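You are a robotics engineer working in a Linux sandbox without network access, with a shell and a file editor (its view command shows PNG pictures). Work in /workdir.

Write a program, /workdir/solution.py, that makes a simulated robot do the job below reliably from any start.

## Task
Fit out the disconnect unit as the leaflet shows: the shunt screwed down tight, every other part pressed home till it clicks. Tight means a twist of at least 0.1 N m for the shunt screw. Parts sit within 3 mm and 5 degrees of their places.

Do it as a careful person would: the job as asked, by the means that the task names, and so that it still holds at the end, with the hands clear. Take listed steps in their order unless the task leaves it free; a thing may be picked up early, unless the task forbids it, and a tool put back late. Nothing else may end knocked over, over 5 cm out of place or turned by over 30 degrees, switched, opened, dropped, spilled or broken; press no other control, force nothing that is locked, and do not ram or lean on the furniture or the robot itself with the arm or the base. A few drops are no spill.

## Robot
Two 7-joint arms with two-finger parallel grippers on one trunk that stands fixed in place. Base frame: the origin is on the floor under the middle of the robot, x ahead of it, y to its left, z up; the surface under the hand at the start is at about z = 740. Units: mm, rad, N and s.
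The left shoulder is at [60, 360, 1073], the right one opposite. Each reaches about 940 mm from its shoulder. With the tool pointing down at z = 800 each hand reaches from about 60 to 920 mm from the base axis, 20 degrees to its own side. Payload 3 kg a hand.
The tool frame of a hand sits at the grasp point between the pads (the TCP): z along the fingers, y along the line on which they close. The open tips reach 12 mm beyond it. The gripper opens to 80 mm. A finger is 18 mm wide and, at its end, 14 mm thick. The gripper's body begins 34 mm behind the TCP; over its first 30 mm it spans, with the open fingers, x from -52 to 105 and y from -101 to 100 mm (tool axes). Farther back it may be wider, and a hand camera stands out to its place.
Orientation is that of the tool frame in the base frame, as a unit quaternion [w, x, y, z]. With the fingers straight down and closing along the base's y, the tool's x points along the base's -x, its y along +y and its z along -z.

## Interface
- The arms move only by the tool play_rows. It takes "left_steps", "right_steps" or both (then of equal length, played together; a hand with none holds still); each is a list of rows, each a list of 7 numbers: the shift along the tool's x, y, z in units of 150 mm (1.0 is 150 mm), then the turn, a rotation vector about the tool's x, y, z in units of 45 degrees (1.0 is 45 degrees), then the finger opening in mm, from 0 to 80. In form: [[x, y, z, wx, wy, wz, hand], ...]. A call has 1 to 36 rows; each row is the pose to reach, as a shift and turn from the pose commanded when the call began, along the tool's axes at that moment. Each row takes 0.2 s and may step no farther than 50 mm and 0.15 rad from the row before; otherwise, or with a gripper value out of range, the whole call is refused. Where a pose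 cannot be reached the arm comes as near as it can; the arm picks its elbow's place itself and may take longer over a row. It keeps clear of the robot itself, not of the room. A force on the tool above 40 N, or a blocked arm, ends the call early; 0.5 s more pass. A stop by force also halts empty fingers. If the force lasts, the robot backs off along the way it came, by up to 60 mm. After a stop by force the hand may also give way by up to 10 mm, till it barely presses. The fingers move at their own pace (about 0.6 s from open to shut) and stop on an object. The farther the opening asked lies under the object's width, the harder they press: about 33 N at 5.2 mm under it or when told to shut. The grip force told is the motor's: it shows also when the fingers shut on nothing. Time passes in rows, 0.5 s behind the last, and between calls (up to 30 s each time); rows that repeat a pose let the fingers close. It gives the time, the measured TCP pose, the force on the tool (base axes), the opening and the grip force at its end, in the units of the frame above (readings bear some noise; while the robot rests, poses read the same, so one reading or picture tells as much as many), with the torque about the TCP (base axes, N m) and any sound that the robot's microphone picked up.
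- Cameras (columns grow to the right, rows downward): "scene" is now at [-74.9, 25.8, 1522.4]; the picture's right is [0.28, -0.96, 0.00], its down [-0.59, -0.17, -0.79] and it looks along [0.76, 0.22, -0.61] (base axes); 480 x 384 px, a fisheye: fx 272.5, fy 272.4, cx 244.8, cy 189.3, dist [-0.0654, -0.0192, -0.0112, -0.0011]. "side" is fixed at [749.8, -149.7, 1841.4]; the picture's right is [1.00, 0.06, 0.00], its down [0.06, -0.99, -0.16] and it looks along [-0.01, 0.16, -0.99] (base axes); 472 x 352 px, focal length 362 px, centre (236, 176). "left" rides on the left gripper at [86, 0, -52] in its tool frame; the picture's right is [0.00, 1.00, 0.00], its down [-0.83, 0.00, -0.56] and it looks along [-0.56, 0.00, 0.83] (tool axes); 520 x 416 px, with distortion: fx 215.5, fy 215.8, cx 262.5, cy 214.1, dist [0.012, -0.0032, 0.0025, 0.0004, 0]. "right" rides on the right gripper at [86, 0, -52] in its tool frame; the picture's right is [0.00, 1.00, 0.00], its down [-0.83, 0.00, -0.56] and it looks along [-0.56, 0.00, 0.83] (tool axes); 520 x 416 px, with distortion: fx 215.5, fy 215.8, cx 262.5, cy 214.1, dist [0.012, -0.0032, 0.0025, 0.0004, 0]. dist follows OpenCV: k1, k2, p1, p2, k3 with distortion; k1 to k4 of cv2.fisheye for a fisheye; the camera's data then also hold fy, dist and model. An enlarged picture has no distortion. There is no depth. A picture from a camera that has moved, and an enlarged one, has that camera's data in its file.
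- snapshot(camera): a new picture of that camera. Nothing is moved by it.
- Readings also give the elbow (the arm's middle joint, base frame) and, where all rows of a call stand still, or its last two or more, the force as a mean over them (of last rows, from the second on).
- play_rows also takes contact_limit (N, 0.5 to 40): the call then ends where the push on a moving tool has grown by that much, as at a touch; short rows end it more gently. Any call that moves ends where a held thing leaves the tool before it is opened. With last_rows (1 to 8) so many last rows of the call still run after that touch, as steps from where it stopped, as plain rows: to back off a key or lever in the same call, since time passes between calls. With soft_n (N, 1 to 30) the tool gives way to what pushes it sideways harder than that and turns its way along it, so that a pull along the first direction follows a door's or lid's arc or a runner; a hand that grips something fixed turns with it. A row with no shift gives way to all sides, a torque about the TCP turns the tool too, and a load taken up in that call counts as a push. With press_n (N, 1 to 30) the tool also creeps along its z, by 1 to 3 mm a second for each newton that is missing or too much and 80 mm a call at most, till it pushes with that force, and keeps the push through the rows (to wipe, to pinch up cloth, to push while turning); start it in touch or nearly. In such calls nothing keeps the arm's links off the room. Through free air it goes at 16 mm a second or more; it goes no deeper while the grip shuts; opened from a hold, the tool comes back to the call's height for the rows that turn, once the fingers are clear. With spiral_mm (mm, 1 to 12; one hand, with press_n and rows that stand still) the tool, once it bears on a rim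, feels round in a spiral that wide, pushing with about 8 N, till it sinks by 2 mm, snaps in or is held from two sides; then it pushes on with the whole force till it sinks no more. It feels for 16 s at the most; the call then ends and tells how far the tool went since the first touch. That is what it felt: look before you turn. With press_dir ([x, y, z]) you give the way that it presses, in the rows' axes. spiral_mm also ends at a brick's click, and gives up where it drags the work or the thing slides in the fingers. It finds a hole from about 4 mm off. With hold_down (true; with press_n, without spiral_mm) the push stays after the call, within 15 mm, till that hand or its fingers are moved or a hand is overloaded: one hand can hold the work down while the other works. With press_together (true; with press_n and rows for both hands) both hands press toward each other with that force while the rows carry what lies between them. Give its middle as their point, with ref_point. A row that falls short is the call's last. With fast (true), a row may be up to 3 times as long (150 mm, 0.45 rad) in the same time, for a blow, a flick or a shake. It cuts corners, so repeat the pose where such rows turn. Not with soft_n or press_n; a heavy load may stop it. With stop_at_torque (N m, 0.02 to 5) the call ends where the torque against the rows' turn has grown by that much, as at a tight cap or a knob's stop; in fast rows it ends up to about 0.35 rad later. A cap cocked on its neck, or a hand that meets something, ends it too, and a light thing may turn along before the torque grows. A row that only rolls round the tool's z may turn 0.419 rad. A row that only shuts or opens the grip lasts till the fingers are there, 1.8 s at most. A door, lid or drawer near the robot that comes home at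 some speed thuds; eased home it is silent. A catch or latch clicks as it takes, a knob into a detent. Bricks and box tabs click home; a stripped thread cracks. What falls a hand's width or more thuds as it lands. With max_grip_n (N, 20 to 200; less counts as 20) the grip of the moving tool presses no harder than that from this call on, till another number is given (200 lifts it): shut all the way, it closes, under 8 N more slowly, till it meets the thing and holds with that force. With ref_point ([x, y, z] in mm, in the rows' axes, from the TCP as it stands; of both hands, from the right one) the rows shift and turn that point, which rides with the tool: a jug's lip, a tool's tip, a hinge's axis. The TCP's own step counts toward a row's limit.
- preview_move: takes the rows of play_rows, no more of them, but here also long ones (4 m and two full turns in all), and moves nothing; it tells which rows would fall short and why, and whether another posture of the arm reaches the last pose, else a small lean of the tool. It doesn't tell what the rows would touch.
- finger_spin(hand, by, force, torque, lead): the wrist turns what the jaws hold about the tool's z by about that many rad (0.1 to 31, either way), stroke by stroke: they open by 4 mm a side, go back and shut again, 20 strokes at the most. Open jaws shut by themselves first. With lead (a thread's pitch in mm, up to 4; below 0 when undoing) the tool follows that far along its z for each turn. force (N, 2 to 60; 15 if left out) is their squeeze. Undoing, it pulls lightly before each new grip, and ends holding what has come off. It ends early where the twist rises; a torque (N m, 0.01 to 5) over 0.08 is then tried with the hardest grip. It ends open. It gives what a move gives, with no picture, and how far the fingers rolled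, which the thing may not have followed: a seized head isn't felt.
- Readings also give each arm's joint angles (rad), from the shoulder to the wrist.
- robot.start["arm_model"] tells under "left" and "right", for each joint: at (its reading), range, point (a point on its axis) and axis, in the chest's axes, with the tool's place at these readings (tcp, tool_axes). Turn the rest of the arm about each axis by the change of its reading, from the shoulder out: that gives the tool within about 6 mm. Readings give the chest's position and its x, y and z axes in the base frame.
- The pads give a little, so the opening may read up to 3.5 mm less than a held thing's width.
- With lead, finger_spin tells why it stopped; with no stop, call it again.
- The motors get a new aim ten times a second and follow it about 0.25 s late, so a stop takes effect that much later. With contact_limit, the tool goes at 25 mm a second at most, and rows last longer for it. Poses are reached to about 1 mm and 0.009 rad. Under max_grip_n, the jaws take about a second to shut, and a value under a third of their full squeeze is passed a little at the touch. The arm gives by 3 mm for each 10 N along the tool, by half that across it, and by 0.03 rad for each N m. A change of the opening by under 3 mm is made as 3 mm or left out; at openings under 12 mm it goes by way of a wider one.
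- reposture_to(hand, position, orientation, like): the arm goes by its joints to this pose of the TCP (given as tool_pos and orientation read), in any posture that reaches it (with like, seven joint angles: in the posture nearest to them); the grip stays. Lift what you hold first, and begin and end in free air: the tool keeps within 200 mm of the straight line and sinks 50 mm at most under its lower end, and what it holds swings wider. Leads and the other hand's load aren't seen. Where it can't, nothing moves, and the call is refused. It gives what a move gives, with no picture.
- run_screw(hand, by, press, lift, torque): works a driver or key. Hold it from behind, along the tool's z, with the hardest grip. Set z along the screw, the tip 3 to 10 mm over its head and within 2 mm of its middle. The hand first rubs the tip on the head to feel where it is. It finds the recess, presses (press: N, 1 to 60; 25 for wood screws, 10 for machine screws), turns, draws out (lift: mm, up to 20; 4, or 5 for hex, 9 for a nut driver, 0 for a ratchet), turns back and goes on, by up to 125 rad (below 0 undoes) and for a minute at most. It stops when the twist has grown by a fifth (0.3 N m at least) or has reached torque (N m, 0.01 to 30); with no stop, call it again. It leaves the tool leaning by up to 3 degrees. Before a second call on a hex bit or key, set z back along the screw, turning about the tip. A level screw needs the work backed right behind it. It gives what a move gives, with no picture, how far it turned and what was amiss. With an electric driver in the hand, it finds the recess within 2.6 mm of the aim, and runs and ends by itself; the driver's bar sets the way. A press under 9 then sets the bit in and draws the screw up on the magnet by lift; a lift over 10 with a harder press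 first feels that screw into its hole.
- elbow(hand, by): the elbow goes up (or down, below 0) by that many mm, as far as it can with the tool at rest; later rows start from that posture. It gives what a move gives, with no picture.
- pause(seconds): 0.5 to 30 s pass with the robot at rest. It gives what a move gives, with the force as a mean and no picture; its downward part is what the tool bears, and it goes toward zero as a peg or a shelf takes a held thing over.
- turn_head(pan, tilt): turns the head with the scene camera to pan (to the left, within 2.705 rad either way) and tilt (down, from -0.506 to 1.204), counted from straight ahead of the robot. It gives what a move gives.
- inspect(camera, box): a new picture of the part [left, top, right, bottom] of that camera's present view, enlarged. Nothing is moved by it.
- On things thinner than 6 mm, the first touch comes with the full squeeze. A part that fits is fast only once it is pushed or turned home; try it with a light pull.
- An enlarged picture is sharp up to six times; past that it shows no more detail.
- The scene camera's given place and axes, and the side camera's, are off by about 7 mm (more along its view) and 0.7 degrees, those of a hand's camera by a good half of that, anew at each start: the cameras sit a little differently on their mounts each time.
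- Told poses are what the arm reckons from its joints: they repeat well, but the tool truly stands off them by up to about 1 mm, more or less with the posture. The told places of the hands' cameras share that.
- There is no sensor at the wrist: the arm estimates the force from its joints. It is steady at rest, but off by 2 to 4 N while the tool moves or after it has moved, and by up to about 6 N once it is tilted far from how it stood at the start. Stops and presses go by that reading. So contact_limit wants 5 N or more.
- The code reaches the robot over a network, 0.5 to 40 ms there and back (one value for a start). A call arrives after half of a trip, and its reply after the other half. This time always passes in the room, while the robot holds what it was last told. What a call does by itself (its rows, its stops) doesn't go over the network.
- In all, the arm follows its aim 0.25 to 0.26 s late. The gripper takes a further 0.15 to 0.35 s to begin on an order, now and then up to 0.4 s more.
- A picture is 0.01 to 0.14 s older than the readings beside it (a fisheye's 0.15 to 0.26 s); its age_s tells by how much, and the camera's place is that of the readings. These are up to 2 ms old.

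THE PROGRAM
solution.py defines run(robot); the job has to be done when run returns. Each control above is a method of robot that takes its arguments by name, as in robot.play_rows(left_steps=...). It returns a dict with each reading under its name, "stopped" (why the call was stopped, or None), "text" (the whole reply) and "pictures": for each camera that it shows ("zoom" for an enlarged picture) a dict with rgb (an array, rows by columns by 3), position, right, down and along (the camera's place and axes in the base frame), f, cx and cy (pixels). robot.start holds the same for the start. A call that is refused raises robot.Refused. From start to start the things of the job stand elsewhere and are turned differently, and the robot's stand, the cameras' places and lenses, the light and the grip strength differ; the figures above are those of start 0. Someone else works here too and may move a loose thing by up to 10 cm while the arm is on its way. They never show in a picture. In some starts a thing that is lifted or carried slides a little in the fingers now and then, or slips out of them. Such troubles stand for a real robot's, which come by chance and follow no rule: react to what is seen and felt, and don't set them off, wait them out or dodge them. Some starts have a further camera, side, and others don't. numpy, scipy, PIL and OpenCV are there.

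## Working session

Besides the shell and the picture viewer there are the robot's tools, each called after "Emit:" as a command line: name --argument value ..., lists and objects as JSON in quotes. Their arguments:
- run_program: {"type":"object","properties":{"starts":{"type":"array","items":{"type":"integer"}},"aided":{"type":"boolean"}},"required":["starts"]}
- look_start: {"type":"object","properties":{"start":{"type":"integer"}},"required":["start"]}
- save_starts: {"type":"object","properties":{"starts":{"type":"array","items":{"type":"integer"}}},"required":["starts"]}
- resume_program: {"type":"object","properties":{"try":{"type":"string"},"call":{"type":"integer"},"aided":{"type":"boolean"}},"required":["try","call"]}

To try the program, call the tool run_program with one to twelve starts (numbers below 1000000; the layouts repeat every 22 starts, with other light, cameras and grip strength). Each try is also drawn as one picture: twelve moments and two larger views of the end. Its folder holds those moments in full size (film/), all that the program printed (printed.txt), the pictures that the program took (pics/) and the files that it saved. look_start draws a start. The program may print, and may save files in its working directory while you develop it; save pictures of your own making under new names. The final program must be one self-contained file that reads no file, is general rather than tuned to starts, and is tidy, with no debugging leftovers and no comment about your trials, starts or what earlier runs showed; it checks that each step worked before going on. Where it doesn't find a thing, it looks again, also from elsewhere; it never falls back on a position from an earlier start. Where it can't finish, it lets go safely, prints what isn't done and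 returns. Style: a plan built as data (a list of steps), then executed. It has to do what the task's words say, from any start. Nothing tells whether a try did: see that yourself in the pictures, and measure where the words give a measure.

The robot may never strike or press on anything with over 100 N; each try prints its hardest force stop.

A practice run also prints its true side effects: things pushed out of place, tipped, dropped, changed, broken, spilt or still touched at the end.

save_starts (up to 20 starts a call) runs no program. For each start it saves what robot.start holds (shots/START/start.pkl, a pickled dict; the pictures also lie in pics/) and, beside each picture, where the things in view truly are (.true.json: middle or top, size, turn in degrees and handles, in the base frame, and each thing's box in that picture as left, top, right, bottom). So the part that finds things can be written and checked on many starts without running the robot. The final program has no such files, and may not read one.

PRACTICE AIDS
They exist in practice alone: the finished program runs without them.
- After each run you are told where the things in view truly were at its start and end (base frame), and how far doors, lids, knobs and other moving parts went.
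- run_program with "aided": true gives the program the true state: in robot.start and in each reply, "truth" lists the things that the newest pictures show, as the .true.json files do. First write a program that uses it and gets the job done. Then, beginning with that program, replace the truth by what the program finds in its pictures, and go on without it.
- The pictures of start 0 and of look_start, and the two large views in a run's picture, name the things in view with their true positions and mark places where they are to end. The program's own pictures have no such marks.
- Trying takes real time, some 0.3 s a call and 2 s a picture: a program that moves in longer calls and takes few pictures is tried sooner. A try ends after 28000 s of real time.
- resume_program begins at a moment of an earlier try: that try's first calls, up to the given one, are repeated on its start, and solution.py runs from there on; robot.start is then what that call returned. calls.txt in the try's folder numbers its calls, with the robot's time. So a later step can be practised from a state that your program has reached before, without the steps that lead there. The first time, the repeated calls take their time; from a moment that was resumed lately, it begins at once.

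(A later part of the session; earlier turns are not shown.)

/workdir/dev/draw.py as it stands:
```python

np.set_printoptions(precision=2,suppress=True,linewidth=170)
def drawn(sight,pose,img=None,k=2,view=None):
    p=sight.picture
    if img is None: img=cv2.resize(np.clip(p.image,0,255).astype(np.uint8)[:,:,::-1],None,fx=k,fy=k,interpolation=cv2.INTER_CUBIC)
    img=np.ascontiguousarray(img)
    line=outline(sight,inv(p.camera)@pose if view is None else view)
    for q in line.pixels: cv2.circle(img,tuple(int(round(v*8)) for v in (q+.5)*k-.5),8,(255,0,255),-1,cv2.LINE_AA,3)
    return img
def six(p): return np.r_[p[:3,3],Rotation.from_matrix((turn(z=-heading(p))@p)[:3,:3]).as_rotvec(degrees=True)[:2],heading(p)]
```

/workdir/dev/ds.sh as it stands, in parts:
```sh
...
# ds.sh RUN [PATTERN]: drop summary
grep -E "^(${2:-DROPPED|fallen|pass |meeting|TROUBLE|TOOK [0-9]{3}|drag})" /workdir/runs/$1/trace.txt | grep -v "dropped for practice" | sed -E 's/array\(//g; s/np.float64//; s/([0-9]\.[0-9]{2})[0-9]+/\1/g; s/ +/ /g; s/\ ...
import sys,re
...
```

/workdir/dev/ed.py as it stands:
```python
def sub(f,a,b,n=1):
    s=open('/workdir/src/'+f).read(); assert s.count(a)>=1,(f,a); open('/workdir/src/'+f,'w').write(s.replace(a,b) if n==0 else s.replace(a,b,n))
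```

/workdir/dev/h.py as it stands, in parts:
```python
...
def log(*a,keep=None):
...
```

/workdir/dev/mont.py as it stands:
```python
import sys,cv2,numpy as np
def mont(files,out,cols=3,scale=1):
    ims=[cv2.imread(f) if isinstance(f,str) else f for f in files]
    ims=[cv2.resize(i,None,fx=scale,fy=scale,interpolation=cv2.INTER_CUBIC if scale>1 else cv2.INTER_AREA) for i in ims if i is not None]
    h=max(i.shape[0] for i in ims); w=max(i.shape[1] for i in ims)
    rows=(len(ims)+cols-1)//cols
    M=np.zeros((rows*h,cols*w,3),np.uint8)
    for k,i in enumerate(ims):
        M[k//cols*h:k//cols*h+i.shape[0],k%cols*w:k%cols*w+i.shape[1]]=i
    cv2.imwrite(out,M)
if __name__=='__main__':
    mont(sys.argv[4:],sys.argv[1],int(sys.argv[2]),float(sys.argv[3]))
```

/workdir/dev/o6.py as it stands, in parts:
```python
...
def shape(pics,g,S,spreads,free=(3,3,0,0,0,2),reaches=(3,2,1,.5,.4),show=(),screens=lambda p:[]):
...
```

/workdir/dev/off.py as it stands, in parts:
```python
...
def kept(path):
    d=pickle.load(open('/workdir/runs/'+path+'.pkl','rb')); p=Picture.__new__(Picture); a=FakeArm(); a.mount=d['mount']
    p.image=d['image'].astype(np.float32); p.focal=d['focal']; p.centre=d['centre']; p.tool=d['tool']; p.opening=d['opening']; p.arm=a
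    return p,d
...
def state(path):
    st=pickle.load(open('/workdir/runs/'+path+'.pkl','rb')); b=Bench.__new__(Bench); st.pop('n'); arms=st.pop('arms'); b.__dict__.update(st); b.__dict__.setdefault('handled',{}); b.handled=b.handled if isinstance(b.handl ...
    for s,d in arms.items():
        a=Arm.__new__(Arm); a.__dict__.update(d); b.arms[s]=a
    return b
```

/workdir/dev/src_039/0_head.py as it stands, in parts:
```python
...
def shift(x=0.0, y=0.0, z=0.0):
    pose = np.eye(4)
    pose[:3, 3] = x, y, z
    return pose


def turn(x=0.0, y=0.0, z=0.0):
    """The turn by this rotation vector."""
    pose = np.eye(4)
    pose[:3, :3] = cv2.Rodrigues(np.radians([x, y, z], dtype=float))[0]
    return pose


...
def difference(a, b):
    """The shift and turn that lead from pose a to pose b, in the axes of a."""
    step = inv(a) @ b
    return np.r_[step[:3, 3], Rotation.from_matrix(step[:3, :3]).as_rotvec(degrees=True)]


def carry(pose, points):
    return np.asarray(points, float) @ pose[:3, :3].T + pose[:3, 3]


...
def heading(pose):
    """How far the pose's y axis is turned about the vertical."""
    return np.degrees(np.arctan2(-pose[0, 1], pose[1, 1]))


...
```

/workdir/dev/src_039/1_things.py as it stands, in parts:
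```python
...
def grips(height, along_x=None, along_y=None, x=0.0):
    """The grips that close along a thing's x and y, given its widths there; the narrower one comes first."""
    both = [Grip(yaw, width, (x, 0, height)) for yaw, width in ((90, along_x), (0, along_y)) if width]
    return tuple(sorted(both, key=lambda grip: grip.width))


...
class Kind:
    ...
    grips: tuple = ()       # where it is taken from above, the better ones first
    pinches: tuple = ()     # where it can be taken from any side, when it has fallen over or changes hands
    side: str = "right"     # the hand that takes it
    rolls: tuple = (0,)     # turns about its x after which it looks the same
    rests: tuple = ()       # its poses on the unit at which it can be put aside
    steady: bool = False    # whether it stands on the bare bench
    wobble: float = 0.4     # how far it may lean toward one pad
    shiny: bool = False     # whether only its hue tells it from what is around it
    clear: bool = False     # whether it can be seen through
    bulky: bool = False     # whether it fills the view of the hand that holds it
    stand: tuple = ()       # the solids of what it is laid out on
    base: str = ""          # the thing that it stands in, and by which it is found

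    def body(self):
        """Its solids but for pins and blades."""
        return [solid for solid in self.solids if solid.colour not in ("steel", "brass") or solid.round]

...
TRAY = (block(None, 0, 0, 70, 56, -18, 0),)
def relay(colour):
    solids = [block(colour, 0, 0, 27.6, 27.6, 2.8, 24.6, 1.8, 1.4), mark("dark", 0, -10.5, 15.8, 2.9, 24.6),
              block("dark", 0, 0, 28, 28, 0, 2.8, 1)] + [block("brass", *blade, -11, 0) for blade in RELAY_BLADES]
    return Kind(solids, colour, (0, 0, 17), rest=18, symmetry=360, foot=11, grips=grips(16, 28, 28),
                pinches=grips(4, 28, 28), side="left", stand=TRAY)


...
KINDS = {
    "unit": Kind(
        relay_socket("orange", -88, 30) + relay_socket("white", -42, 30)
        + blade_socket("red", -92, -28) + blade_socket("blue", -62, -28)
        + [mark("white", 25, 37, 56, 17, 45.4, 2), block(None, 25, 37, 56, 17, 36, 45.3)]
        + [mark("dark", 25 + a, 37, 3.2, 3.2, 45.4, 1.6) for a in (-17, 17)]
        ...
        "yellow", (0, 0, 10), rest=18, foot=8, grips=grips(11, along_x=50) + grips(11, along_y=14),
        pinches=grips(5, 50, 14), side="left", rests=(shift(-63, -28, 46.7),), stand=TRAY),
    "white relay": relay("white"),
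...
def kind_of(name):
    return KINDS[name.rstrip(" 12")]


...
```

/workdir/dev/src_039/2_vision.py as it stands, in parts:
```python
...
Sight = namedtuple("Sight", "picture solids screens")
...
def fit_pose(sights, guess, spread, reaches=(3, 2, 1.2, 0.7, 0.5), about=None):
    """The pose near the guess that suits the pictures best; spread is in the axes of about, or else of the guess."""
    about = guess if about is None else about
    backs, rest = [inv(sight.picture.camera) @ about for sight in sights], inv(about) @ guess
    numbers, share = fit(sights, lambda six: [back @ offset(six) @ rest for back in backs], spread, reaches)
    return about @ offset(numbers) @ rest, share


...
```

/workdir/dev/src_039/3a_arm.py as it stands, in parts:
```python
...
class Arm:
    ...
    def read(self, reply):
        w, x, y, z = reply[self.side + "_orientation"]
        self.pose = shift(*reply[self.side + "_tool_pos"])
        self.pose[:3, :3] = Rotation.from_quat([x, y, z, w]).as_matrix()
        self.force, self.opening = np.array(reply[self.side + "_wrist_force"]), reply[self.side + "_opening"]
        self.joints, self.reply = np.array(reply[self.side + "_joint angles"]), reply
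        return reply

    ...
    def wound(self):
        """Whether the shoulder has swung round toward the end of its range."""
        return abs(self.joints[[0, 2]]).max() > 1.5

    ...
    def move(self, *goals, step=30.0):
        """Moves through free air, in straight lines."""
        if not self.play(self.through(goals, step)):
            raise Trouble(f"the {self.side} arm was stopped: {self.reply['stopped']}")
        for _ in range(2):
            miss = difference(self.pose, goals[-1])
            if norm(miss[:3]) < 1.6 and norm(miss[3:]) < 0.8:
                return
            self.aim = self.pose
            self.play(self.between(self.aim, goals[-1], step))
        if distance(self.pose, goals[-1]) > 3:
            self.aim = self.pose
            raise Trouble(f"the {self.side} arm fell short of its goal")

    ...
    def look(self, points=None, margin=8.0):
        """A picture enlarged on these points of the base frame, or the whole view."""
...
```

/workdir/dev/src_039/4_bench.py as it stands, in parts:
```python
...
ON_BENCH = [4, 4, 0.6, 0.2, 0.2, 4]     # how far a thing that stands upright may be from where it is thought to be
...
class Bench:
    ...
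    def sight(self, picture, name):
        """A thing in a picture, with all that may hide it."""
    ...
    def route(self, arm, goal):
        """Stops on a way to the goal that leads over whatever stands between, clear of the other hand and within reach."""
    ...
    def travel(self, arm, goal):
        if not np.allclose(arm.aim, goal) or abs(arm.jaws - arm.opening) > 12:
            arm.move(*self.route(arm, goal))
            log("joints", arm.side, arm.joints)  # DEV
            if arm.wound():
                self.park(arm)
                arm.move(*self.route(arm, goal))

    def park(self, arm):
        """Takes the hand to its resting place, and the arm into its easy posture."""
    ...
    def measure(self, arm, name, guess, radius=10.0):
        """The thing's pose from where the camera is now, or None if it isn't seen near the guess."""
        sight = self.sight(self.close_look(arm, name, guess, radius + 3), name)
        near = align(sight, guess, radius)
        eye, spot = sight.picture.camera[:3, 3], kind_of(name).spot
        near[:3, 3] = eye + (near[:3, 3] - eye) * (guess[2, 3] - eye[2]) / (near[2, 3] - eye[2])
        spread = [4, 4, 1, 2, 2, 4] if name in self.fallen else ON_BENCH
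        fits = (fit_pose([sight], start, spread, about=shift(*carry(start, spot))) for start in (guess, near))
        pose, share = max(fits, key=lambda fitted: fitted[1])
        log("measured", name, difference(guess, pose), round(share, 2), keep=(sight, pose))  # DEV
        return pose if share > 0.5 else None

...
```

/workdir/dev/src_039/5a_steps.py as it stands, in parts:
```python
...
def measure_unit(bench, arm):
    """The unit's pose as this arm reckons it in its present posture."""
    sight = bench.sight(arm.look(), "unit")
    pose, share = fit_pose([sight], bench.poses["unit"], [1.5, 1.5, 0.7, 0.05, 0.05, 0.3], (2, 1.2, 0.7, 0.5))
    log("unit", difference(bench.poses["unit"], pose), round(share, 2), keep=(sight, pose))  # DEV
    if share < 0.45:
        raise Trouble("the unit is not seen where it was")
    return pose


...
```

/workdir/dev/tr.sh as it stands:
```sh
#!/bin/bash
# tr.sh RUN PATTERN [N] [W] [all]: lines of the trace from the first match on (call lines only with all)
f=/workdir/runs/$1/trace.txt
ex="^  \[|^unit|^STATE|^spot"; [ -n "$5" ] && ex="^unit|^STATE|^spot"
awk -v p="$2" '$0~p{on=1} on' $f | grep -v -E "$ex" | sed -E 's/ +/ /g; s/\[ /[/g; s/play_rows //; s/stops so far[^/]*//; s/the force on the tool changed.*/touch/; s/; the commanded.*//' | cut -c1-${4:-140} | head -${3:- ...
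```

```bash
cd /workdir && dev/tr.sh 039_start223 "== look over the left" 45 170 all | grep -v "^preview"; grep -h "^calibrated" runs/039_start2*/trace.txt | sed -E 's/ +/ /g; s/([0-9]\.[0-9]{2})[0-9]+/\1/g' | grep left | cut -c1-190
```

```text
== look over the left side
 [26] 36.6 r p[720.3, -470.1, 1070.5] F[-0.1, -0.4, -1.2] o76.3 g0.1 
 [27] 41.0 l p[639.5, 230.7, 1016.3] F[1.0, 1.2, 3.9] o80.0 g0.2 
joints left [-0.02 0.07 0.15 2.35 -0.94 0.11 -2.1 ]
 [64] 58.8 l p[608.4, 380.4, 1022.4] F[1.6, -0.6, 3.7] o80.0 g0.1 
joints left [1.38 -0.82 -1.51 2.5 -2.85 0.6 -1.06]
 [65] 64.6 l p[719.6, 470.0, 1069.9] F[0.6, -0.3, 1.2] o80.0 g0.1 
UNWIND left [2.1 -0.71 -1.95 1.52 -0.66 1.36 -1.37] [719.6 470. 1069.9 -0. 179.92 -90.16]
 [66] 69.0 reposture_to l {'position': [720.0, 470.0, 1070.0], 'orientation': [4.3297802811774664e-17, 0.7071067811865475, 0.7071067811865475, -4.3297802811774664e-17], '
unwound left [-0.16 0.38 -0.01 1.56 0. 1.2 -1.74] [720.1 469.8 1069. 0. -179.92 -90.16]
 [67] 75.3 l p[608.0, 379.9, 1023.7] F[0.2, 0.6, 5.1] o80.0 g0.0 
 [70] 79.8 l p[731.3, -31.7, 1081.6] F[0.7, 0.6, 2.5] o29.6 g0.0 left hand out of reach, approached as far as the arm can: row 17 (row 17: joint 1 at its end (1 is at the
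 [71] 81.4 l p[734.3, -38.6, 965.8] F[0.6, 0.4, 2.1] o29.6 g0.2 left hand out of reach, approached as far as the arm can: row 5 (row 5: joint 1 at its end (1 is at the sh
 [72] 82.1 l p[734.6, -39.2, 952.9] F[3.1, -2.2, 2.0] o29.6 g0.0 left hand out of reach, approached as far as the arm can: row 1 (row 1: joint 1 at its end (1 is at the s
TROUBLE 1 the left arm fell short of its goal at ['survey', 'calibrate', 'travel', 'move'] call 72
 [73] 83.2 l p[734.4, -39.1, 952.6] F[3.5, -2.8, 2.2] o29.6 g0.1 
 [74] 84.3 r p[720.1, -470.0, 1070.1] F[-0.2, -0.3, -1.9] o76.3 g0.0 
 [75] 88.7 l p[718.5, 470.8, 1068.9] F[0.5, -0.6, 0.9] o29.6 g0.1 
UNWIND left [2.08 -1.43 -1.25 1.47 -1.46 1.9 -1.12] [718.5 470.8 1068.9 -0. 179.92 -89.84]
 [76] 93.4 reposture_to l {'position': [720.0, 470.0, 1070.0], 'orientation': [4.3297802811774664e-17, 0.7071067811865475, 0.7071067811865475, -4.3297802811774664e-17], '
unwound left [-0.15 0.37 -0.02 1.57 0.01 1.2 -1.74] [719.5 470. 1070.3 0. -180. -90.16]
== look over the left side
 [77] 98.0 l p[735.6, -47.8, 867.7] F[1.3, 0.1, 3.5] o29.6 g0.0 
joints left [0.43 0.85 0.15 1.45 -0.81 0.51 -1.98]
 [79] 103.5 l p[771.7, -15.7, 868.4] F[2.1, -0.2, 2.1] o54.8 g0.1 
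 [80] 104.2 l p[769.2, -15.2, 869.2] F[-1.5, 0.2, 2.5] o54.8 g0.1 
joints left [0.28 1.05 0.28 1.02 0. 0.98 -1.16]
 [82] 107.7 l p[741.4, -49.6, 871.1] F[1.4, 1.2, 3.2] o75.7 g0.1 
joints left [0.71 0.95 -0.23 1.21 0.1 0.82 0.53]
calibrated left [2.93 0.45 -11.51 0.07 -0.31 -0.16 0.65 -1.24 -0.16 -0.02 -0. -0.28] 0.9633123689727463 [-0.33 -0.14 0.93 0. -0. 0.01] 0.8091443291334175
== lay the shunt in its nest
 [84] 115.3 l p[719.1, 471.8, 1067.3] F[0.5, -1.5, 3.4] o75.7 g0.0 
 [85] 120.0 r p[905.9, -268.9, 807.3] F[-1.3, -1.1, -2.4] o41.5 g0.1 
joints right [0.23 1.23 -0.12 0.95 -0.89 0.66 -1.57]
measured shunt [5.74 -3.95 0.12 -0.06 0.01 0.21] 0.95 k001
seen shunt [5.74 -3.95 0.12 -0.06 0.01 0.21] tool [900.72 -272.58 763.54 0. -135.06 139.4 ] 32
 [87] 123.0 r p[900.5, -273.2, 807.9] F[-0.9, 0.7, -2.1] o41.5 g0.1 
joints right [0.18 1.2 -0.03 0.97 -0.81 0.68 -1.68]
measured shunt [0.15 0.08 -0.06 -0.09 -0.06 -0.04] 0.98 k002
seen shunt [0.15 0.08 -0.06 -0.09 -0.06 -0.04] tool [900.91 -272.84 763.62 0.04 -141.13 139.37] 32
 [89] 123.9 r p[900.9, -272.4, 788.3] F[0.6, 0.9, -1.5] o41.5 g0.2 
 [90] 125.8 r {'contact_limit': 10} p[900.6, -273.2, 763.1] F[-1.0, -1.2, -0.7] o41.5 g0.0 
 [91] 127.2 r p[900.7, -273.0, 763.1] F[-0.3, 0.0, -0.7] o25.5 g36.3 
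 [92] 128.5 r {'contact_limit': 30} p[900.9, -273.3, 780.5] F[-0.7, 0.5, -2.2] o25.5 g36.4 
 [93] 129.4 r p[900.2, -273.7, 809.1] F[-0.5, 1.2, -3.0] o25.5 g35.3 
calibrated left [ 1.35 -3.22 2.77 -0.33 -0.13 0.29 1.12 0.5 -0.79 -0. -0.01 0.39] 0.96 [-0.17 0.35 0.31 0. 0. 0.01] 0.83
calibrated left [ 3.28 4.6 -0.1 -0.27 -0. -0.14 1.22 0.92 -1.51 -0. -0.01 -0.09] 0.97 [-0.06 0.44 -0.35 -0. -0. 0. ] 0.77
calibrated left [-2.6 -0.64 -0.8 -0.46 0.09 0.08 -0.1 0.24 0.52 0.01 0. 0.34] 0.98 [-0.18 0.25 -0.03 0. 0. 0.01] 0.78
calibrated left [ 1.58 -0.81 -4.59 -0.17 0.02 0.24 1.74 1.75 -0.11 0.01 -0.04 -0.89] 0.88 [ 0.37 1.56 -1.35 -0. -0. -0.01] 0.80
calibrated left [ 0.59 1.98 -4.73 0.2 -0.15 -0.41 -0.39 0.4 -0.6 0.01 0.01 -0.28] 0.97 [-0.16 0.29 0.48 0. -0. -0. ] 0.81
calibrated left [ 2.36 -0.16 0.89 -0.27 -0.19 0.14 -0.54 0.56 1.06 -0.01 -0.02 -0.22] 0.97 [-0.27 0.09 0.18 0. -0. 0. ] 0.81
calibrated left [-1.28 2.04 3.93 0.19 -0.02 0.01 0.02 -0.39 0.2 -0.01 -0. 0.05] 0.97 [-0.13 -0.13 1.05 0. -0. 0. ] 0.83
calibrated left [ 0.42 0.05 -5.66 -0.22 0.15 -0.34 -0.85 0.38 -0.13 -0.01 0.04 0.39] 0.96 [-0.6 0.21 -0.03 -0. -0. 0.01] 0.78
calibrated left [-0.07 -2.4 1.14 -0.04 0.3 -0.14 0.96 0.02 -0.36 0. 0.02 -0.02] 0.97 [-0.2 0.25 0.41 0. -0. 0. ] 0.85
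calibrated left [ 0.95 5.15 7.54 -0.33 0.6 -0.08 -1.54 -0.93 0.38 -0.02 0.05 0.29] 0.97 [-0.2 -0.28 1.29 0. -0. 0.01] 0.81
calibrated left [-1.44 2.89 -0.09 -0.06 0.74 -0.24 -0.3 -0.95 -0.51 -0.01 0.04 0.4 ] 0.97 [-0.15 0.02 0.6 0. -0. 0.01] 0.79
calibrated left [ 2.93 0.45 -11.51 0.07 -0.31 -0.16 0.65 -1.24 -0.16 -0.02 -0. -0.28] 0.96 [-0.33 -0.14 0.93 0. -0. 0.01] 0.80
```

```bash
cd /workdir && awk '/== press the white relay/{on=1} on' runs/039_start223/trace.txt | grep -E "^(unit|in hand|lowered|pressed|TROUBLE|==|seen|joints)" | sed -E 's/ +/ /g; s/\[ /[/g' | cut -c1-130 | head -48
```

```text
== press the white relay home
joints left [-0.1 0.48 0.15 2.17 0.29 0.41 -1.37]
seen white relay [0.07 -1.96 -0.32 -0. -0.01 0.27] tool [635.73 323.59 775.64 -0. 168. -65.07] 28
in hand white relay [0.1 0.14 -0.05 0.05 -0.6 -0.01] 0.82 k055
joints left [0.63 1.17 -0.3 0.87 0.21 0.95 0.43]
in hand white relay [0.08 -0.01 -0.02 0.11 0.08 -0.11] 0.77 k056
joints left [0.63 1.17 -0.3 0.87 0.21 0.95 0.43]
unit [0.47 1.17 -0.69 -0. 0.01 -0.02] 0.96 k057
lowered [0.15 -0.31 11.01] [-0.4 -1.4 2.2]
pressed white relay 12 {} [-0.01 -0.18 11.01] [0.1 -0.9 11.6] False
lowered [1.55 -0.25 11.21] [0.7 -0.2 2.9]
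pressed white relay 12 {} [1.32 0.49 10.81] [-0.9 0.4 12.4] False
lowered [-1.11 -0.69 11.11] [-1. -0.4 2.8]
pressed white relay 12 {} [-1.24 -0.29 11.11] [-1.9 -0.3 12.5] False
lowered [0.29 0.52 11.11] [0.1 -1.1 0.7]
pressed white relay 12 {} [0.22 0.85 11.02] [-1. -0.2 12.7] False
lowered [0.79 -1.38 10.91] [-0.6 -0.2 2. ]
pressed white relay 12 {} [0.69 -1.32 10.91] [1.3 1.2 11.4] False
lowered [3.59 0.15 10.91] [-1.6 -1.8 2.4]
pressed white relay 12 {} [2.86 -0.02 11.01] [-0.1 -1.8 11.6] False
lowered [-2.55 -0.68 11.11] [1.2 1.6 1.4]
pressed white relay 12 {} [-2.81 -0.01 10.81] [-1.2 2.9 12.3] False
TROUBLE 2 the white relay does not enter its seat at ['press_home'] call 383
== press the white relay home
in hand white relay [-0.07 0.02 -0.32 0.05 0.33 -0.04] 0.75 k058
joints left [0.62 1.16 -0.27 0.9 0.18 0.93 0.44]
in hand white relay [0.08 0. -0.06 0.02 0.03 -0.04] 0.75 k059
joints left [0.62 1.16 -0.27 0.9 0.18 0.93 0.44]
unit [0.63 1.14 -0.75 0. 0.02 -0.07] 0.98 k060
lowered [0.22 -0.27 11.34] [0.1 0.6 2.4]
pressed white relay 12 {} [0.42 -0.37 11.35] [-0.6 1.7 12.3] False
lowered [1.98 -0.54 11.15] [0.7 0.6 2.7]
pressed white relay 12 {} [1.65 0.26 11.05] [-2. 1.3 12.1] False
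lowered [-0.88 -0.04 10.94] [0.7 -1.4 0.1]
pressed white relay 12 {} [-1.12 0.06 10.95] [1.2 -1. 12.1] False
lowered [0.85 0.63 10.94] [1.2 -0.6 2. ]
pressed white relay 12 {} [0.85 0.76 10.95] [2.2 -0.8 11.8] False
lowered [-0.15 -1. 10.94] [0.1 -0.5 3.6]
pressed white relay 12 {} [-0.18 -1.04 10.95] [0.5 -1. 11.5] False
lowered [2.95 -0.54 10.84] [1. -0.9 2.4]
pressed white relay 12 {} [2.85 -0.34 11.05] [-3. 1.2 13.3] False
lowered [-2.18 -0.2 10.84] [0.3 -0.6 0.2]
pressed white relay 12 {} [-2.65 0.23 10.85] [1.2 -0.4 11.2] False
TROUBLE 3 the white relay does not enter its seat at ['press_home'] call 434
== put back what is held
joints left [-0.06 0.5 0.12 2.17 0.31 0.4 -1.39]
in hand white relay [-0.1 -0.01 -0.25 -0.02 0.24 -0.07] 0.81 k061
joints left [-0.06 0.5 0.12 2.17 0.32 0.4 -1.39]
```

```bash
cd /workdir && awk '/TROUBLE 3/{on=1} on' runs/039_start223/trace.txt | grep -E "^(unit|in hand|lowered|pressed|TROUBLE|==|seen)|heard" | sed -E 's/ +/ /g; s/\[ /[/g' | cut -c1-110 | sed -n '3,14p;24,80p' | head -75; R=runs/039_start223; python3 dev/mont.py view/m.png 3 0.65 $R/k055.jpg $R/k056.jpg $R/k057.jpg $R/k058.jpg $R/k065.jpg $R/k066.jpg
```

```text
in hand white relay [-0.1 -0.01 -0.25 -0.02 0.24 -0.07] 0.81 k061
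lowered [0.02 0.82 -0.03] [0.4 -0.9 2.5]
== press the white relay home
seen white relay [0.87 -1.38 0.31 0.02 -0.02 0.31] tool [634.32 324.58 775.92 -0.01 164.98 -64.76] 28
in hand white relay [-0.59 -0.44 0.03 -0.37 -0.13 0.03] 0.84 k063
in hand white relay [0.26 -0.03 -0.31 -0.17 0.87 0.08] 0.69 k064
in hand white relay [-0.49 0.05 2.02 -0. 11.03 0.09] 0.67 k065
unit [0.54 1.08 -0.68 -0. 0.01 0.01] 0.97 k066
lowered [-0. -0.5 10.53] [2. -0.4 2. ]
pressed white relay 12 {} [-0.22 -0.54 10.55] [0.8 1.2 10.8] False
lowered [1.2 0.07 10.53] [1.4 -0.1 2.1]
pressed white relay 12 {} [1.02 0.33 10.45] [0.5 -0.1 10.9] False
pressed white relay 12 {} [-2.58 -0.48 10.45] [-1. 0.7 12.7] False
TROUBLE 4 the white relay does not enter its seat at ['press_home'] call 498
== press the white relay home
in hand white relay [1.18 -0.17 -1.33 0.26 0.72 -0.08] 0.63 k067
in hand white relay [0.43 -0.15 -0.07 0.28 3.84 -0.08] 0.62 k068
in hand white relay [0.01 -0.01 0.02 0.04 0.15 -0.01] 0.67 k069
in hand white relay [0. -0.01 -0. 0.04 -0. -0.02] 0.67 k070
unit [0.36 0.81 -0.19 0. -0.01 -0.06] 0.99 k071
lowered [-0.17 -0.35 9.67] [-0.2 -1.1 2.7]
pressed white relay 12 {} [-0.24 -0.37 9.69] [-0.4 -1.4 10.9] False
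lowered [2.03 -0.15 9.87] [-0.5 -1. 0.4]
pressed white relay 12 {} [2. 0.17 9.89] [-0.4 -0.6 11.8] False
lowered [-1.2 -0.05 9.77] [1.4 0.4 3.8]
pressed white relay 12 {} [-1.44 -0.03 9.79] [1.8 0.2 12. ] False
lowered [0.6 0.38 9.77] [0.5 -1. 3.5]
pressed white relay 12 {} [0.56 0.31 9.79] [0.7 -2.2 11.7] False
lowered [0.1 -1.73 9.87] [-0.4 -1.9 2.5]
pressed white relay 12 {} [-0.04 -1.51 9.59] [0.1 0.2 12.2] False
lowered [3.5 -0.22 9.77] [2.3 -0.4 1.2]
pressed white relay 12 {} [3.04 -0.3 9.7 ] [3.5 -1.1 10.9] False
lowered [-2.07 -0.68 9.47] [1.3 -0.9 3.7]
pressed white relay 12 {} [-2.78 -0.02 9.48] [1. -0.5 11.5] False
pressed white relay 24 {} [-2.86 -0.1 9.5 ] [-0.6 0.5 24.7] False
pressed white relay 30 {} [-2.99 -0.2 9.42] [1.4 -0.3 29.4] False
pressed white relay 30 {'spiral_mm': 2.5} [0.18 3.33 9.48] [0.2 1.4 11.7] False
TROUBLE 5 the white relay has not clicked home at ['press_home'] call 559
== put back what is held
== press the white relay home
seen white relay [0.32 -0.19 -0.72 -0.18 0.32 0.04] tool [740.18 507.99 769.17 0.03 -162.63 -0.07] 28
in hand white relay [-0.5 -0.26 0.5 0.1 1.4 -0.18] 0.99 k076
in hand white relay [0.13 -0.01 -0.14 0.08 0.05 -0.13] 0.88 k077
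unit [0.16 0.35 -0.87 -0. 0. -0.07] 0.9 k078
lowered [0.01 -0.39 7.59] [1.9 -0.3 2. ]
pressed white relay 12 {} [-0.01 -0.3 5.79] [2.2 -0.7 11.4] False
 [616] 1050.1 play_rows l {'press_n': 24, 'press_dir': [-0.46, -0.09, 0.89]} p[798.1, -7.5, 806.4] F[5.8, -1.1
pressed white relay 24 {} [-0.36 -0.24 0.2 ] [5.8 -1.1 23.6] True
== press the orange relay home
seen orange relay [-2.31 -5.95 -0.08 -0.01 0. 0.27] tool [614.07 368.87 779.89 -0. -171.01 -155.09] 28
seen orange relay [-0.15 -0.3 -0.09 -0.01 0. 0. ] tool [613.74 368.88 779.81 -0. -171.02 -155.08] 28
in hand orange relay [-0.4 1.21 0.14 0.06 0.76 -0.01] 0.97 k081
in hand orange relay [-0. 0.03 0.04 0.03 0.04 -0.01] 0.99 k082
unit [-0.02 0.39 -1.02 -0. 0.01 0.03] 0.82 k083
lowered [0.05 -0.43 7.37] [-1.6 -4.1 1. ]
pressed orange relay 12 {} [0.23 -0.46 6.07] [2.2 -5. 11.3] False
 [643] 1087.9 play_rows l {'press_n': 24, 'press_dir': [-0.32, -0.09, 0.94]} p[799.0, 38.7, 810.5] F[4.0, -4.7
pressed orange relay 24 {} [0.06 -0.36 -0.13] [4. -4.7 23.5] True
== press the blue fuse home
seen blue fuse [-0.21 -0.31 -0.02 0.02 0.01 0.39] tool [669.54 249.3 772.98 -0. -179.98 -154.88] 9
in hand blue fuse [-0.06 0.09 -0.2 -0.01 -0.14 -0.12] 0.91 k085
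in hand blue fuse [0.04 0.06 -0.03 -0.01 0.19 -0.16] 0.9 k086
unit [0.08 -0.04 -1.13 -0. 0.01 0.01] 0.94 k087
lowered [-0.18 -0.08 9.83] [0.8 -1.5 1.9]
pressed blue fuse 12 {} [0.21 -0.09 6.92] [2.6 -1.7 11.6] False
 [666] 1119.1 play_rows l {'press_n': 24, 'press_dir': [-0.18, -0.09, 0.98]} p[741.8, 12.7, 803.3] F[3.4, -2.9
pressed blue fuse 24 {} [0.2 0.15 0.92] [3.4 -2.9 24.2] True
== press the red fuse home
seen red fuse [-1.49 -0.85 0.03 0.01 0.02 0.43] tool [655.05 280.17 773.03 -0. -179.99 -154.91] 9
```

View /workdir/view/m.png

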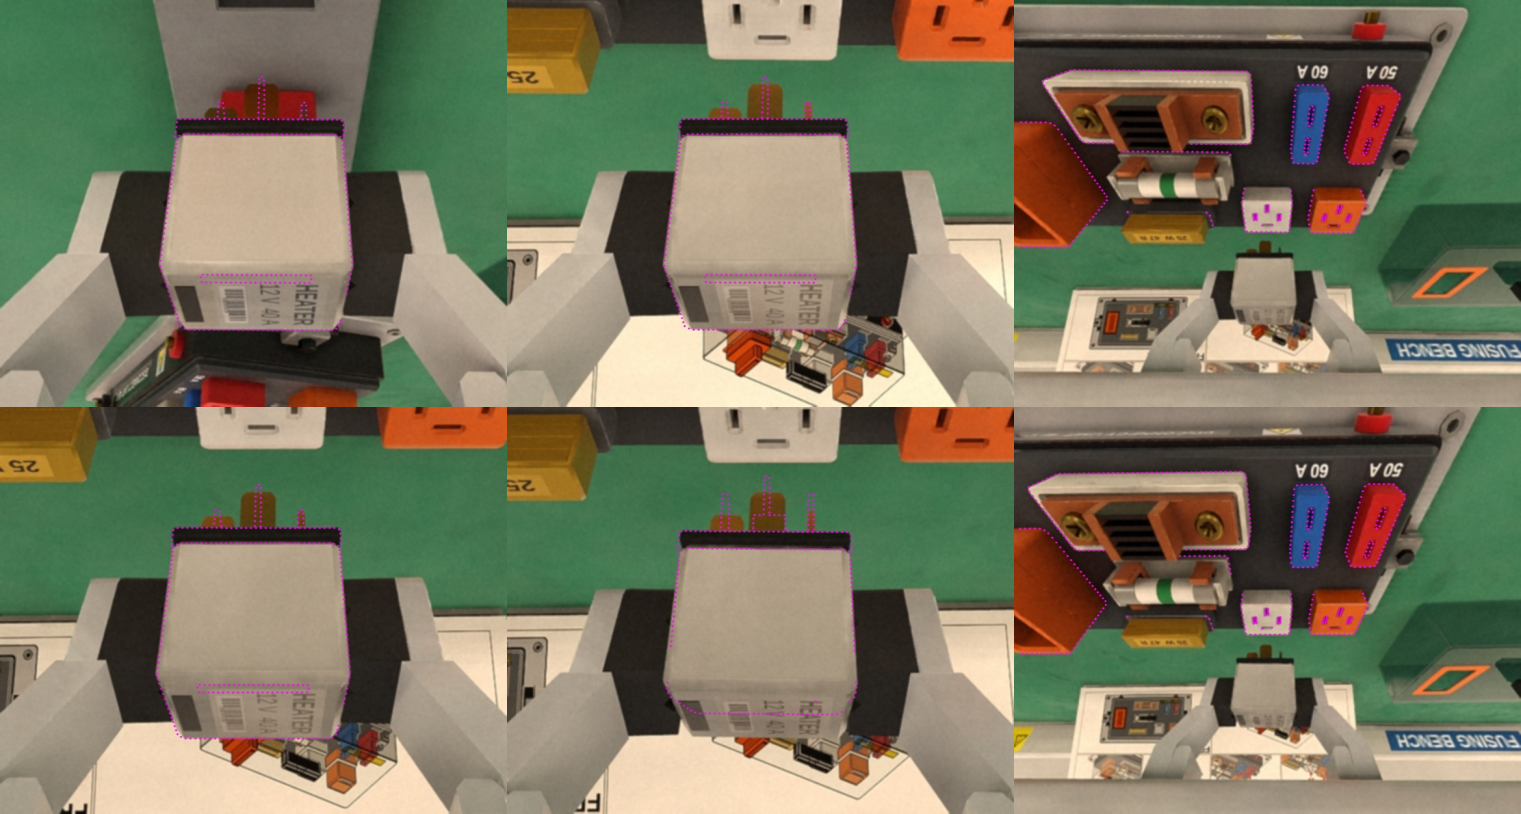

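```bash
cd /workdir && cat > dev/o45.py <<'PY'
exec(open('/workdir/dev/off.py').read())
for run in sorted(glob.glob('/workdir/runs/03[19]_start*')):
    r=run.split('/')[-1]; out=[]
    for l in open(run+'/trace.txt'):
        m=re.match(r'measured (\w+ relay) .* ([\d.]+) (k\d+)',l)
        if m:
            K=KINDS[m.group(1)]; p,d=kept(r+'/'+m.group(3)); s=Sight(p,K.solids,d['screens'])
            sh=[fit_pose([s],d['pose']@turn(z=a),ON_BENCH,about=shift(*carry(d['pose'],K.spot)))[1] for a in(0,90,180,270)]
            out.append('%s %.2f/%.2f'%(m.group(1)[0],sh[0],max(sh[1:])))
    print(r[-3:],*out)
PY
python3 dev/o45.py; sed -n 158,170p runs/039_start217/trace.txt | sed -E 's/ +/ /g; s/play_rows //; s/stops so far[^/]*//; s/; the commanded.*one//' | cut -c1-150; grep -h "^unit" runs/039_start*/trace.txt | awk '{print $(NF-1)}' | sort -n | head -20 | tr '\n' ' '; grep -B3 -A8 "^TROUBLE" runs/039_start215/trace.txt | grep -E "^(unit|in hand|TROUBLE)" | cut -c1-120
```

```text
200 w 1.00/0.82 o 1.00/0.83
201 w 1.00/0.82 w 0.91/0.82 o 1.00/0.84 o 1.00/0.82
202 w 1.00/0.85 o 1.00/0.83
203 w 1.00/0.82 o 0.99/0.82
204 w 1.00/0.83 w 1.00/0.87 o 1.00/0.85 o 1.00/0.85
205 w 1.00/0.82 o 1.00/0.84
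206
207
208 w 1.00/0.81 o 1.00/0.83
209 w 1.00/0.82 o 1.00/0.84
210 w 1.00/0.81 w 1.00/0.81 o 1.00/0.83 o 1.00/0.82
212 w 1.00/0.82 o 1.00/0.84
211 w 1.00/0.81 o 1.00/0.83
213 w 0.99/0.81 w 0.99/0.81 o 1.00/0.83 o 1.00/0.83
214 w 0.98/0.79 o 0.99/0.82
215 w 0.98/0.81 o 1.00/0.84
216 w 1.00/0.81 o 1.00/0.83
217 w 0.99/0.81 o 1.00/0.84
218 w 1.00/0.89 o 1.00/0.85
219 w 1.00/0.81 o 1.00/0.82
220 w 0.97/0.78 o 1.00/0.83
221 w 1.00/0.83 w 1.00/0.81 o 1.00/0.84 o 1.00/0.84
222 w 1.00/0.82 o 1.00/0.83
223 w 0.88/1.00 w 0.77/0.99 w 0.99/0.86 o 1.00/0.85 o 1.00/0.84
 [101] 152.1 r p[732.8, -31.6, 845.5] F[-0.9, 1.1, 0.3] o9.8 g29.0 
joints right [ 0.26 0.92 0.27 1.27 -0.25 0.98 -1.01]
unit [-0.11 -0.17 -0.87 -0.01 -0.02 0.3 ] 0.97 k012
 [103] 153.1 r p[732.2, -31.2, 823.9] F[-0.9, -0.6, -0.1] o9.8 g29.1 
 [104] 153.8 r p[733.7, -31.7, 823.8] F[0.5, -0.5, 0.5] o9.8 g28.7 
 [105] 154.6 r p[732.8, -31.9, 824.1] F[-0.2, 0.0, 0.1] o9.8 g28.8 
 [106] 155.3 r p[733.1, -31.7, 823.8] F[-0.4, 0.1, 0.7] o9.8 g29.0 
 [107] 157.6 r {'contact_limit': 6} p[732.9, -31.3, 806.3] F[0.3, 1.4, 0.9] o9.5 g29.1 stopped in row 8 (right hand): the force on the tool changed by
lowered [-0.21 0.25 -1.8 ] [0.3 1.4 0.9]
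 [108] 158.7 r p[733.0, -31.6, 806.8] F[0.6, 1.7, 0.6] o10.9 g1.0 / stopped in row 1 (right hand): the force on the tool passed its limit at 40 N (the
 [109] 159.6 r p[732.5, -31.4, 825.7] F[-0.3, -0.1, -0.5] o14.8 g0.2 
 [110] 160.4 r p[732.1, -30.9, 850.8] F[0.2, 0.0, 0.0] o14.8 g0.0 
STATE 4 call 110 t 160.4
0.36 0.6 0.64 0.65 0.66 0.69 0.69 0.71 0.72 0.72 0.73 0.75 0.76 0.76 0.76 0.78 0.79 0.8 0.8 0.8 unit [-1.05  0.75  0.2  -0.   -0.    0.02] 0.36 k083
TROUBLE 1 the unit is not seen where it was at ['press_home', 'fetch', 'bring', 'measure_unit'] call 458
in hand service plug [ 0.04  0.01 -0.03  0.    0.08 -0.05] 0.87 k084
in hand service plug [-0.    0.    0.   -0.    0.01 -0.01] 0.87 k085
```

```bash
cd /workdir && R=runs/039_start215; python3 dev/mont.py view/m.png 3 0.65 $R/k083.jpg $R/k086.jpg runs/039_start213/k043.jpg runs/039_start213/k044.jpg runs/039_start223/k045.jpg runs/039_start223/k046.jpg; grep -E "^(unit|measured resistor|seen resistor|in hand resistor|lowered|pressed resistor)" runs/039_start223/trace.txt | grep -A12 -m1 "measured resistor" | sed -E 's/ +/ /g' | cut -c1-140; grep k086 $R/trace.txt
```

```text
measured resistor [ 2.02 0.2 0.2 -0.01 0.05 0.16] 0.99 k041
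seen resistor [ 2.02 0.2 0.2 -0.01 0.05 0.16] tool [ 692.45 200.47 771.2 -0. -179.95 -65.21] 14
in hand resistor [-0.08 0.05 -0.3 0.02 -0.12 0.04] 0.99 k042
in hand resistor [ 0.09 0.02 -0.11 0.03 0.24 -0. ] 0.89 k043
unit [ 0.31 0.18 -0.45 -0. -0. 0. ] 0.98 k044
lowered [0.52 0.49 1.46] [-0.1 -0.3 2.3]
measured resistor [-3.5 0.86 -0.05 -0.01 0. 0.97] 0.61 k045
seen resistor [-3.5 0.86 -0.05 -0.01 0. 0.97] tool [741.98 16.41 803.49 0. 170.93 91.25] 14
in hand resistor [ 2.53 -0.34 -4.13 0.06 0.33 -0.12] 0.87 k046
in hand resistor [ 2. -0.33 -3.64 0.06 -0.08 -0.09] 0.99 k047
in hand resistor [ 0.11 -0.04 -0.1 0.03 0.11 -0.01] 0.99 k048
unit [ 0.13 1.25 0.83 -0. -0. 0.28] 0.99 k049
lowered [0.1 0.79 7.76] [ 1. -0.4 -2.2]
unit [-0.88 -2.13  0.26  0.    0.    0.45] 0.69 k086
```

View /workdir/view/m.png

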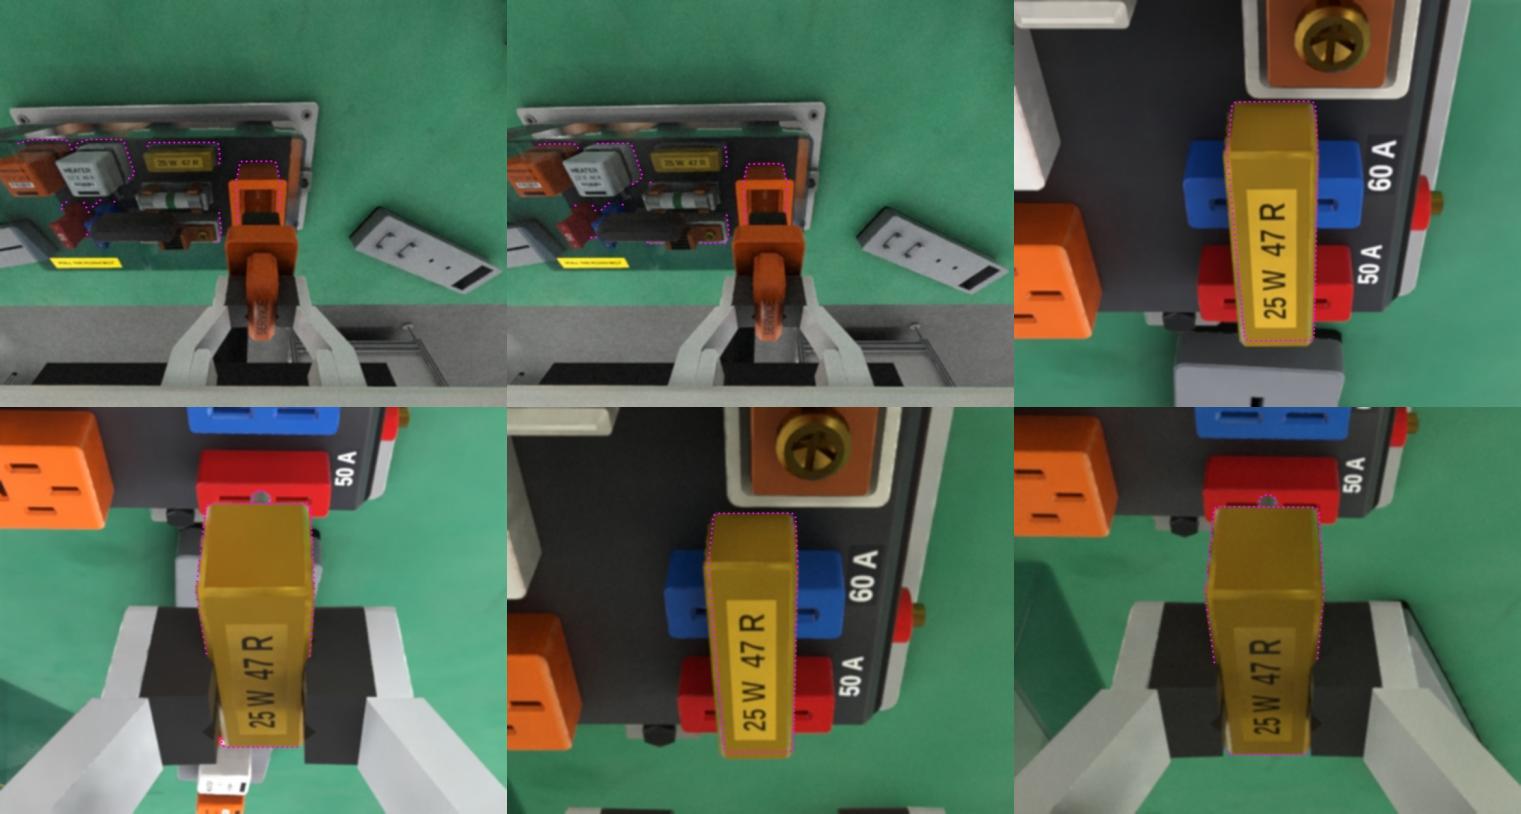

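```bash
cd /workdir && cat > dev/o46.py <<'PY'
exec(open('/workdir/dev/off.py').read())
np.set_printoptions(precision=1,suppress=True)
for run in sorted(glob.glob('/workdir/runs/039_start*')):
    r=run.split('/')[-1]; out=[]; step=''; n=0; b=state(r+'/state_14'); U=b.poses['unit']; low=None
    for l in open(run+'/trace.txt'):
        if l.startswith('=='): step=l
        if l.startswith('lowered') and 'resistor' in step and low is None: low=l.split(']')[0].split()[-1]
        m=re.match(r'measured resistor .* ([\d.]+) (k\d+)',l)
        if m and low is not None:
            K=KINDS['resistor']; p,d=kept(r+'/'+m.group(2)); s=Sight(p,K.solids,d['screens'])
            pose,sh=fit_pose([s],U@shift(-63,-28,48)@turn(z=round(heading(inv(U)@d['pose'])/180)*180),[4,4,4,3,3,4])
            out.append('rest low %s %s %.2f (was %s)'%(low,six(inv(U)@pose),sh,m.group(1)))
        m=re.match(r'unit .* ([\d.]+) (k\d+)',l)
        if m and 'plug' in step and n==0:
            n=1; p,d=kept(r+'/'+m.group(2)); s=Sight(p,KINDS['unit'].solids,d['screens']); sp=[1.5,1.5,.7,.05,.05,.3]
            C=Sight(p,[x._replace(corners=x.corners+(0,0,30)) for x in KINDS['cover'].solids],[x for x in d['screens'] if x[1].shape[0]>10 or abs(x[0][2,3]-770)>3])
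            for S,re_ in(([s],(2,1.2,.7,.5)),([s],(3,2,1.2,.7,.5)),([C],(3,2,1.2,.7,.5)),([s,C],(3,2,1.2,.7,.5))):
                pose,sh=fit_pose(S,U,sp,re_); out.append('%s%.2f'%(difference(U,pose)[:2],sh))
    print(r[-3:],*out)
PY
python3 dev/o46.py
```

```text
211 rest low 1.77 [-61.8 -28.1  50.5  -0.2  -1.9  -0.1] 0.89 (was 0.79) [-1.  -0.5]0.71 [-1.  -0.5]0.72 [-1.2 -1.1]0.73 [-1.1 -0.7]0.75
213 rest low 2.22 [-62.3 -29.   51.4   0.1  -1.4   0.5] 0.92 (was 0.62) [-1.  -0.7]0.69 [-1.  -0.7]0.69 [-1.1  0.1]0.72 [-1.  -0.7]0.69
214 [ 0.7 -0.4]0.72 [ 0.7 -0.4]0.72 [ 0.2 -1. ]0.72 [ 0.4 -0.6]0.72
215 rest low 2.58 [-61.2 -29.7  51.1  -0.1  -3.    0.9] 0.90 (was 0.78) [-1.   0.7]0.36 [-0.9 -2.1]0.70 [-1.1 -2.2]0.75 [-1.  -2.2]0.71
216 [ 0.3 -1.1]0.76 [ 0.3 -1.1]0.76 [ 0.2 -1.4]0.71 [ 0.3 -1.2]0.73
217 [ 1.3 -0.5]0.62 [ 1.2 -0.5]0.64 [ 0.5 -0.5]0.69 [ 0.7 -0.9]0.71
218 [ 0.2 -0.1]0.72 [ 0.2 -0.1]0.72 [-0.  -0.6]0.78 [ 0.1 -0.3]0.79
219 [ 1.1 -0.9]0.77 [ 1.1 -0.9]0.77 [ 0.9 -1.5]0.78 [ 1.  -1.1]0.77
220 rest low 1.76 [-62.  -27.7  50.7   0.1  -1.6  -0.1] 0.91 (was 0.61) [-0.9 -0.7]0.76 [-0.9 -0.7]0.75 [-1.1 -1.1]0.73 [-1.  -0.8]0.77
221 [1.2 0.3]0.67 [1.2 0.3]0.67 [ 1.  -0.3]0.78 [1.1 0.1]0.76
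222 rest low 1.97 [-61.2 -27.6  50.2  -0.   -1.8  -0.2] 0.92 (was 0.67) [0.4 0.9]0.60 [0.4 0.9]0.60 [0.2 0.3]0.76 [0.4 0.7]0.73
223 rest low 1.46 [-62.3 -26.5  51.2   0.2  -1.7   0.6] 0.90 (was 0.61) [-0.6 -0.3]0.64 [-0.6 -0.2]0.65 [-0.7 -0.6]0.82 [-0.6 -0.3]0.75
```

```bash
cd /workdir && python3 - <<'PY'
import sys; sys.path.insert(0,'dev')
from ed import sub
T='1_things.py'; B='4_bench.py'; S='5a_steps.py'
sub(T,'shift(-63, -28, 46.7)','shift(-63, -28, 49.5)')
sub(T,'''    clear: bool = False ''','''    keyed: bool = False     # whether only a small mark tells its quarter turns apart
    clear: bool = False ''')
sub(T,'''pinches=grips(4, 28, 28), side="left", stand=TRAY)''','''pinches=grips(4, 28, 28), side="left", keyed=True, stand=TRAY)''')
sub(B,'''        fits = (fit_pose([sight], start, spread, about=shift(*carry(start, spot))) for start in (guess, near))
''','''        starts = [start @ turn(z=angle) for start in (guess, near) for angle in range(0, 360, 90 if kind_of(name).keyed else 360)]
        fits = (fit_pose([sight], start, spread, about=shift(*carry(start, spot))) for start in starts)
''')
sub(B,'''            arm.move(*self.route(arm, goal))
            log("joints", arm.side, arm.joints)  # DEV
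            if arm.wound():
                self.park(arm)
                arm.move(*self.route(arm, goal))
''','''            for _ in range(2):
                if arm.wound():
                    self.park(arm)
                arm.move(*self.route(arm, goal))
                log("joints", arm.side, arm.joints)  # DEV
                if not arm.wound():
                    break
''')
sub(S,'''    sight = bench.sight(arm.look(), "unit")
    pose, share = fit_pose([sight], bench.poses["unit"], [1.5, 1.5, 0.7, 0.05, 0.05, 0.3], (2, 1.2, 0.7, 0.5))
''','''    sight, spread = bench.sight(arm.look(), "unit"), [1.5, 1.5, 0.7, 0.05, 0.05, 0.3]
    for reaches in ((2, 1.2, 0.7, 0.5), (4, 3, 2, 1.2, 0.7, 0.5)):
        pose, share = fit_pose([sight], bench.poses["unit"], spread, reaches)
        if share > 0.58:
            break
''')
PY
grep -h -A1 "^joints" runs/039_start*/trace.txt | grep "^joints" | python3 -c "
import sys,re
n=0
for l in sys.stdin:
    v=[float(x) for x in re.findall(r'-?\d+\.\d*',l)]; n+=1
    if max(abs(v[0]),abs(v[2]))>1.0: print(l.strip())
print(n)"; grep -c UNWIND runs/039_start*/trace.txt | cut -d_ -f2 | tr '\n' ' '
```

```text
joints right [-0.31  0.56  1.03  2.03  1.13 -0.22 -1.57]
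joints right [ 1.39 -0.82 -1.52  2.5  -2.86  0.6  -1.05]
joints right [ 2.76 -1.09 -2.08  1.65 -1.65  0.87 -1.79]
joints left [ 1.38 -0.82 -1.51  2.5  -2.85  0.6  -1.06]
755
start211/trace.txt:0 start213/trace.txt:0 start214/trace.txt:0 start215/trace.txt:0 start216/trace.txt:1 start217/trace.txt:0 start218/trace.txt:0 start219/trace.txt:3 start220/trace.txt:0 start221/trace.txt:0 start222/trace.txt:0 start223/trace.txt:2 
```

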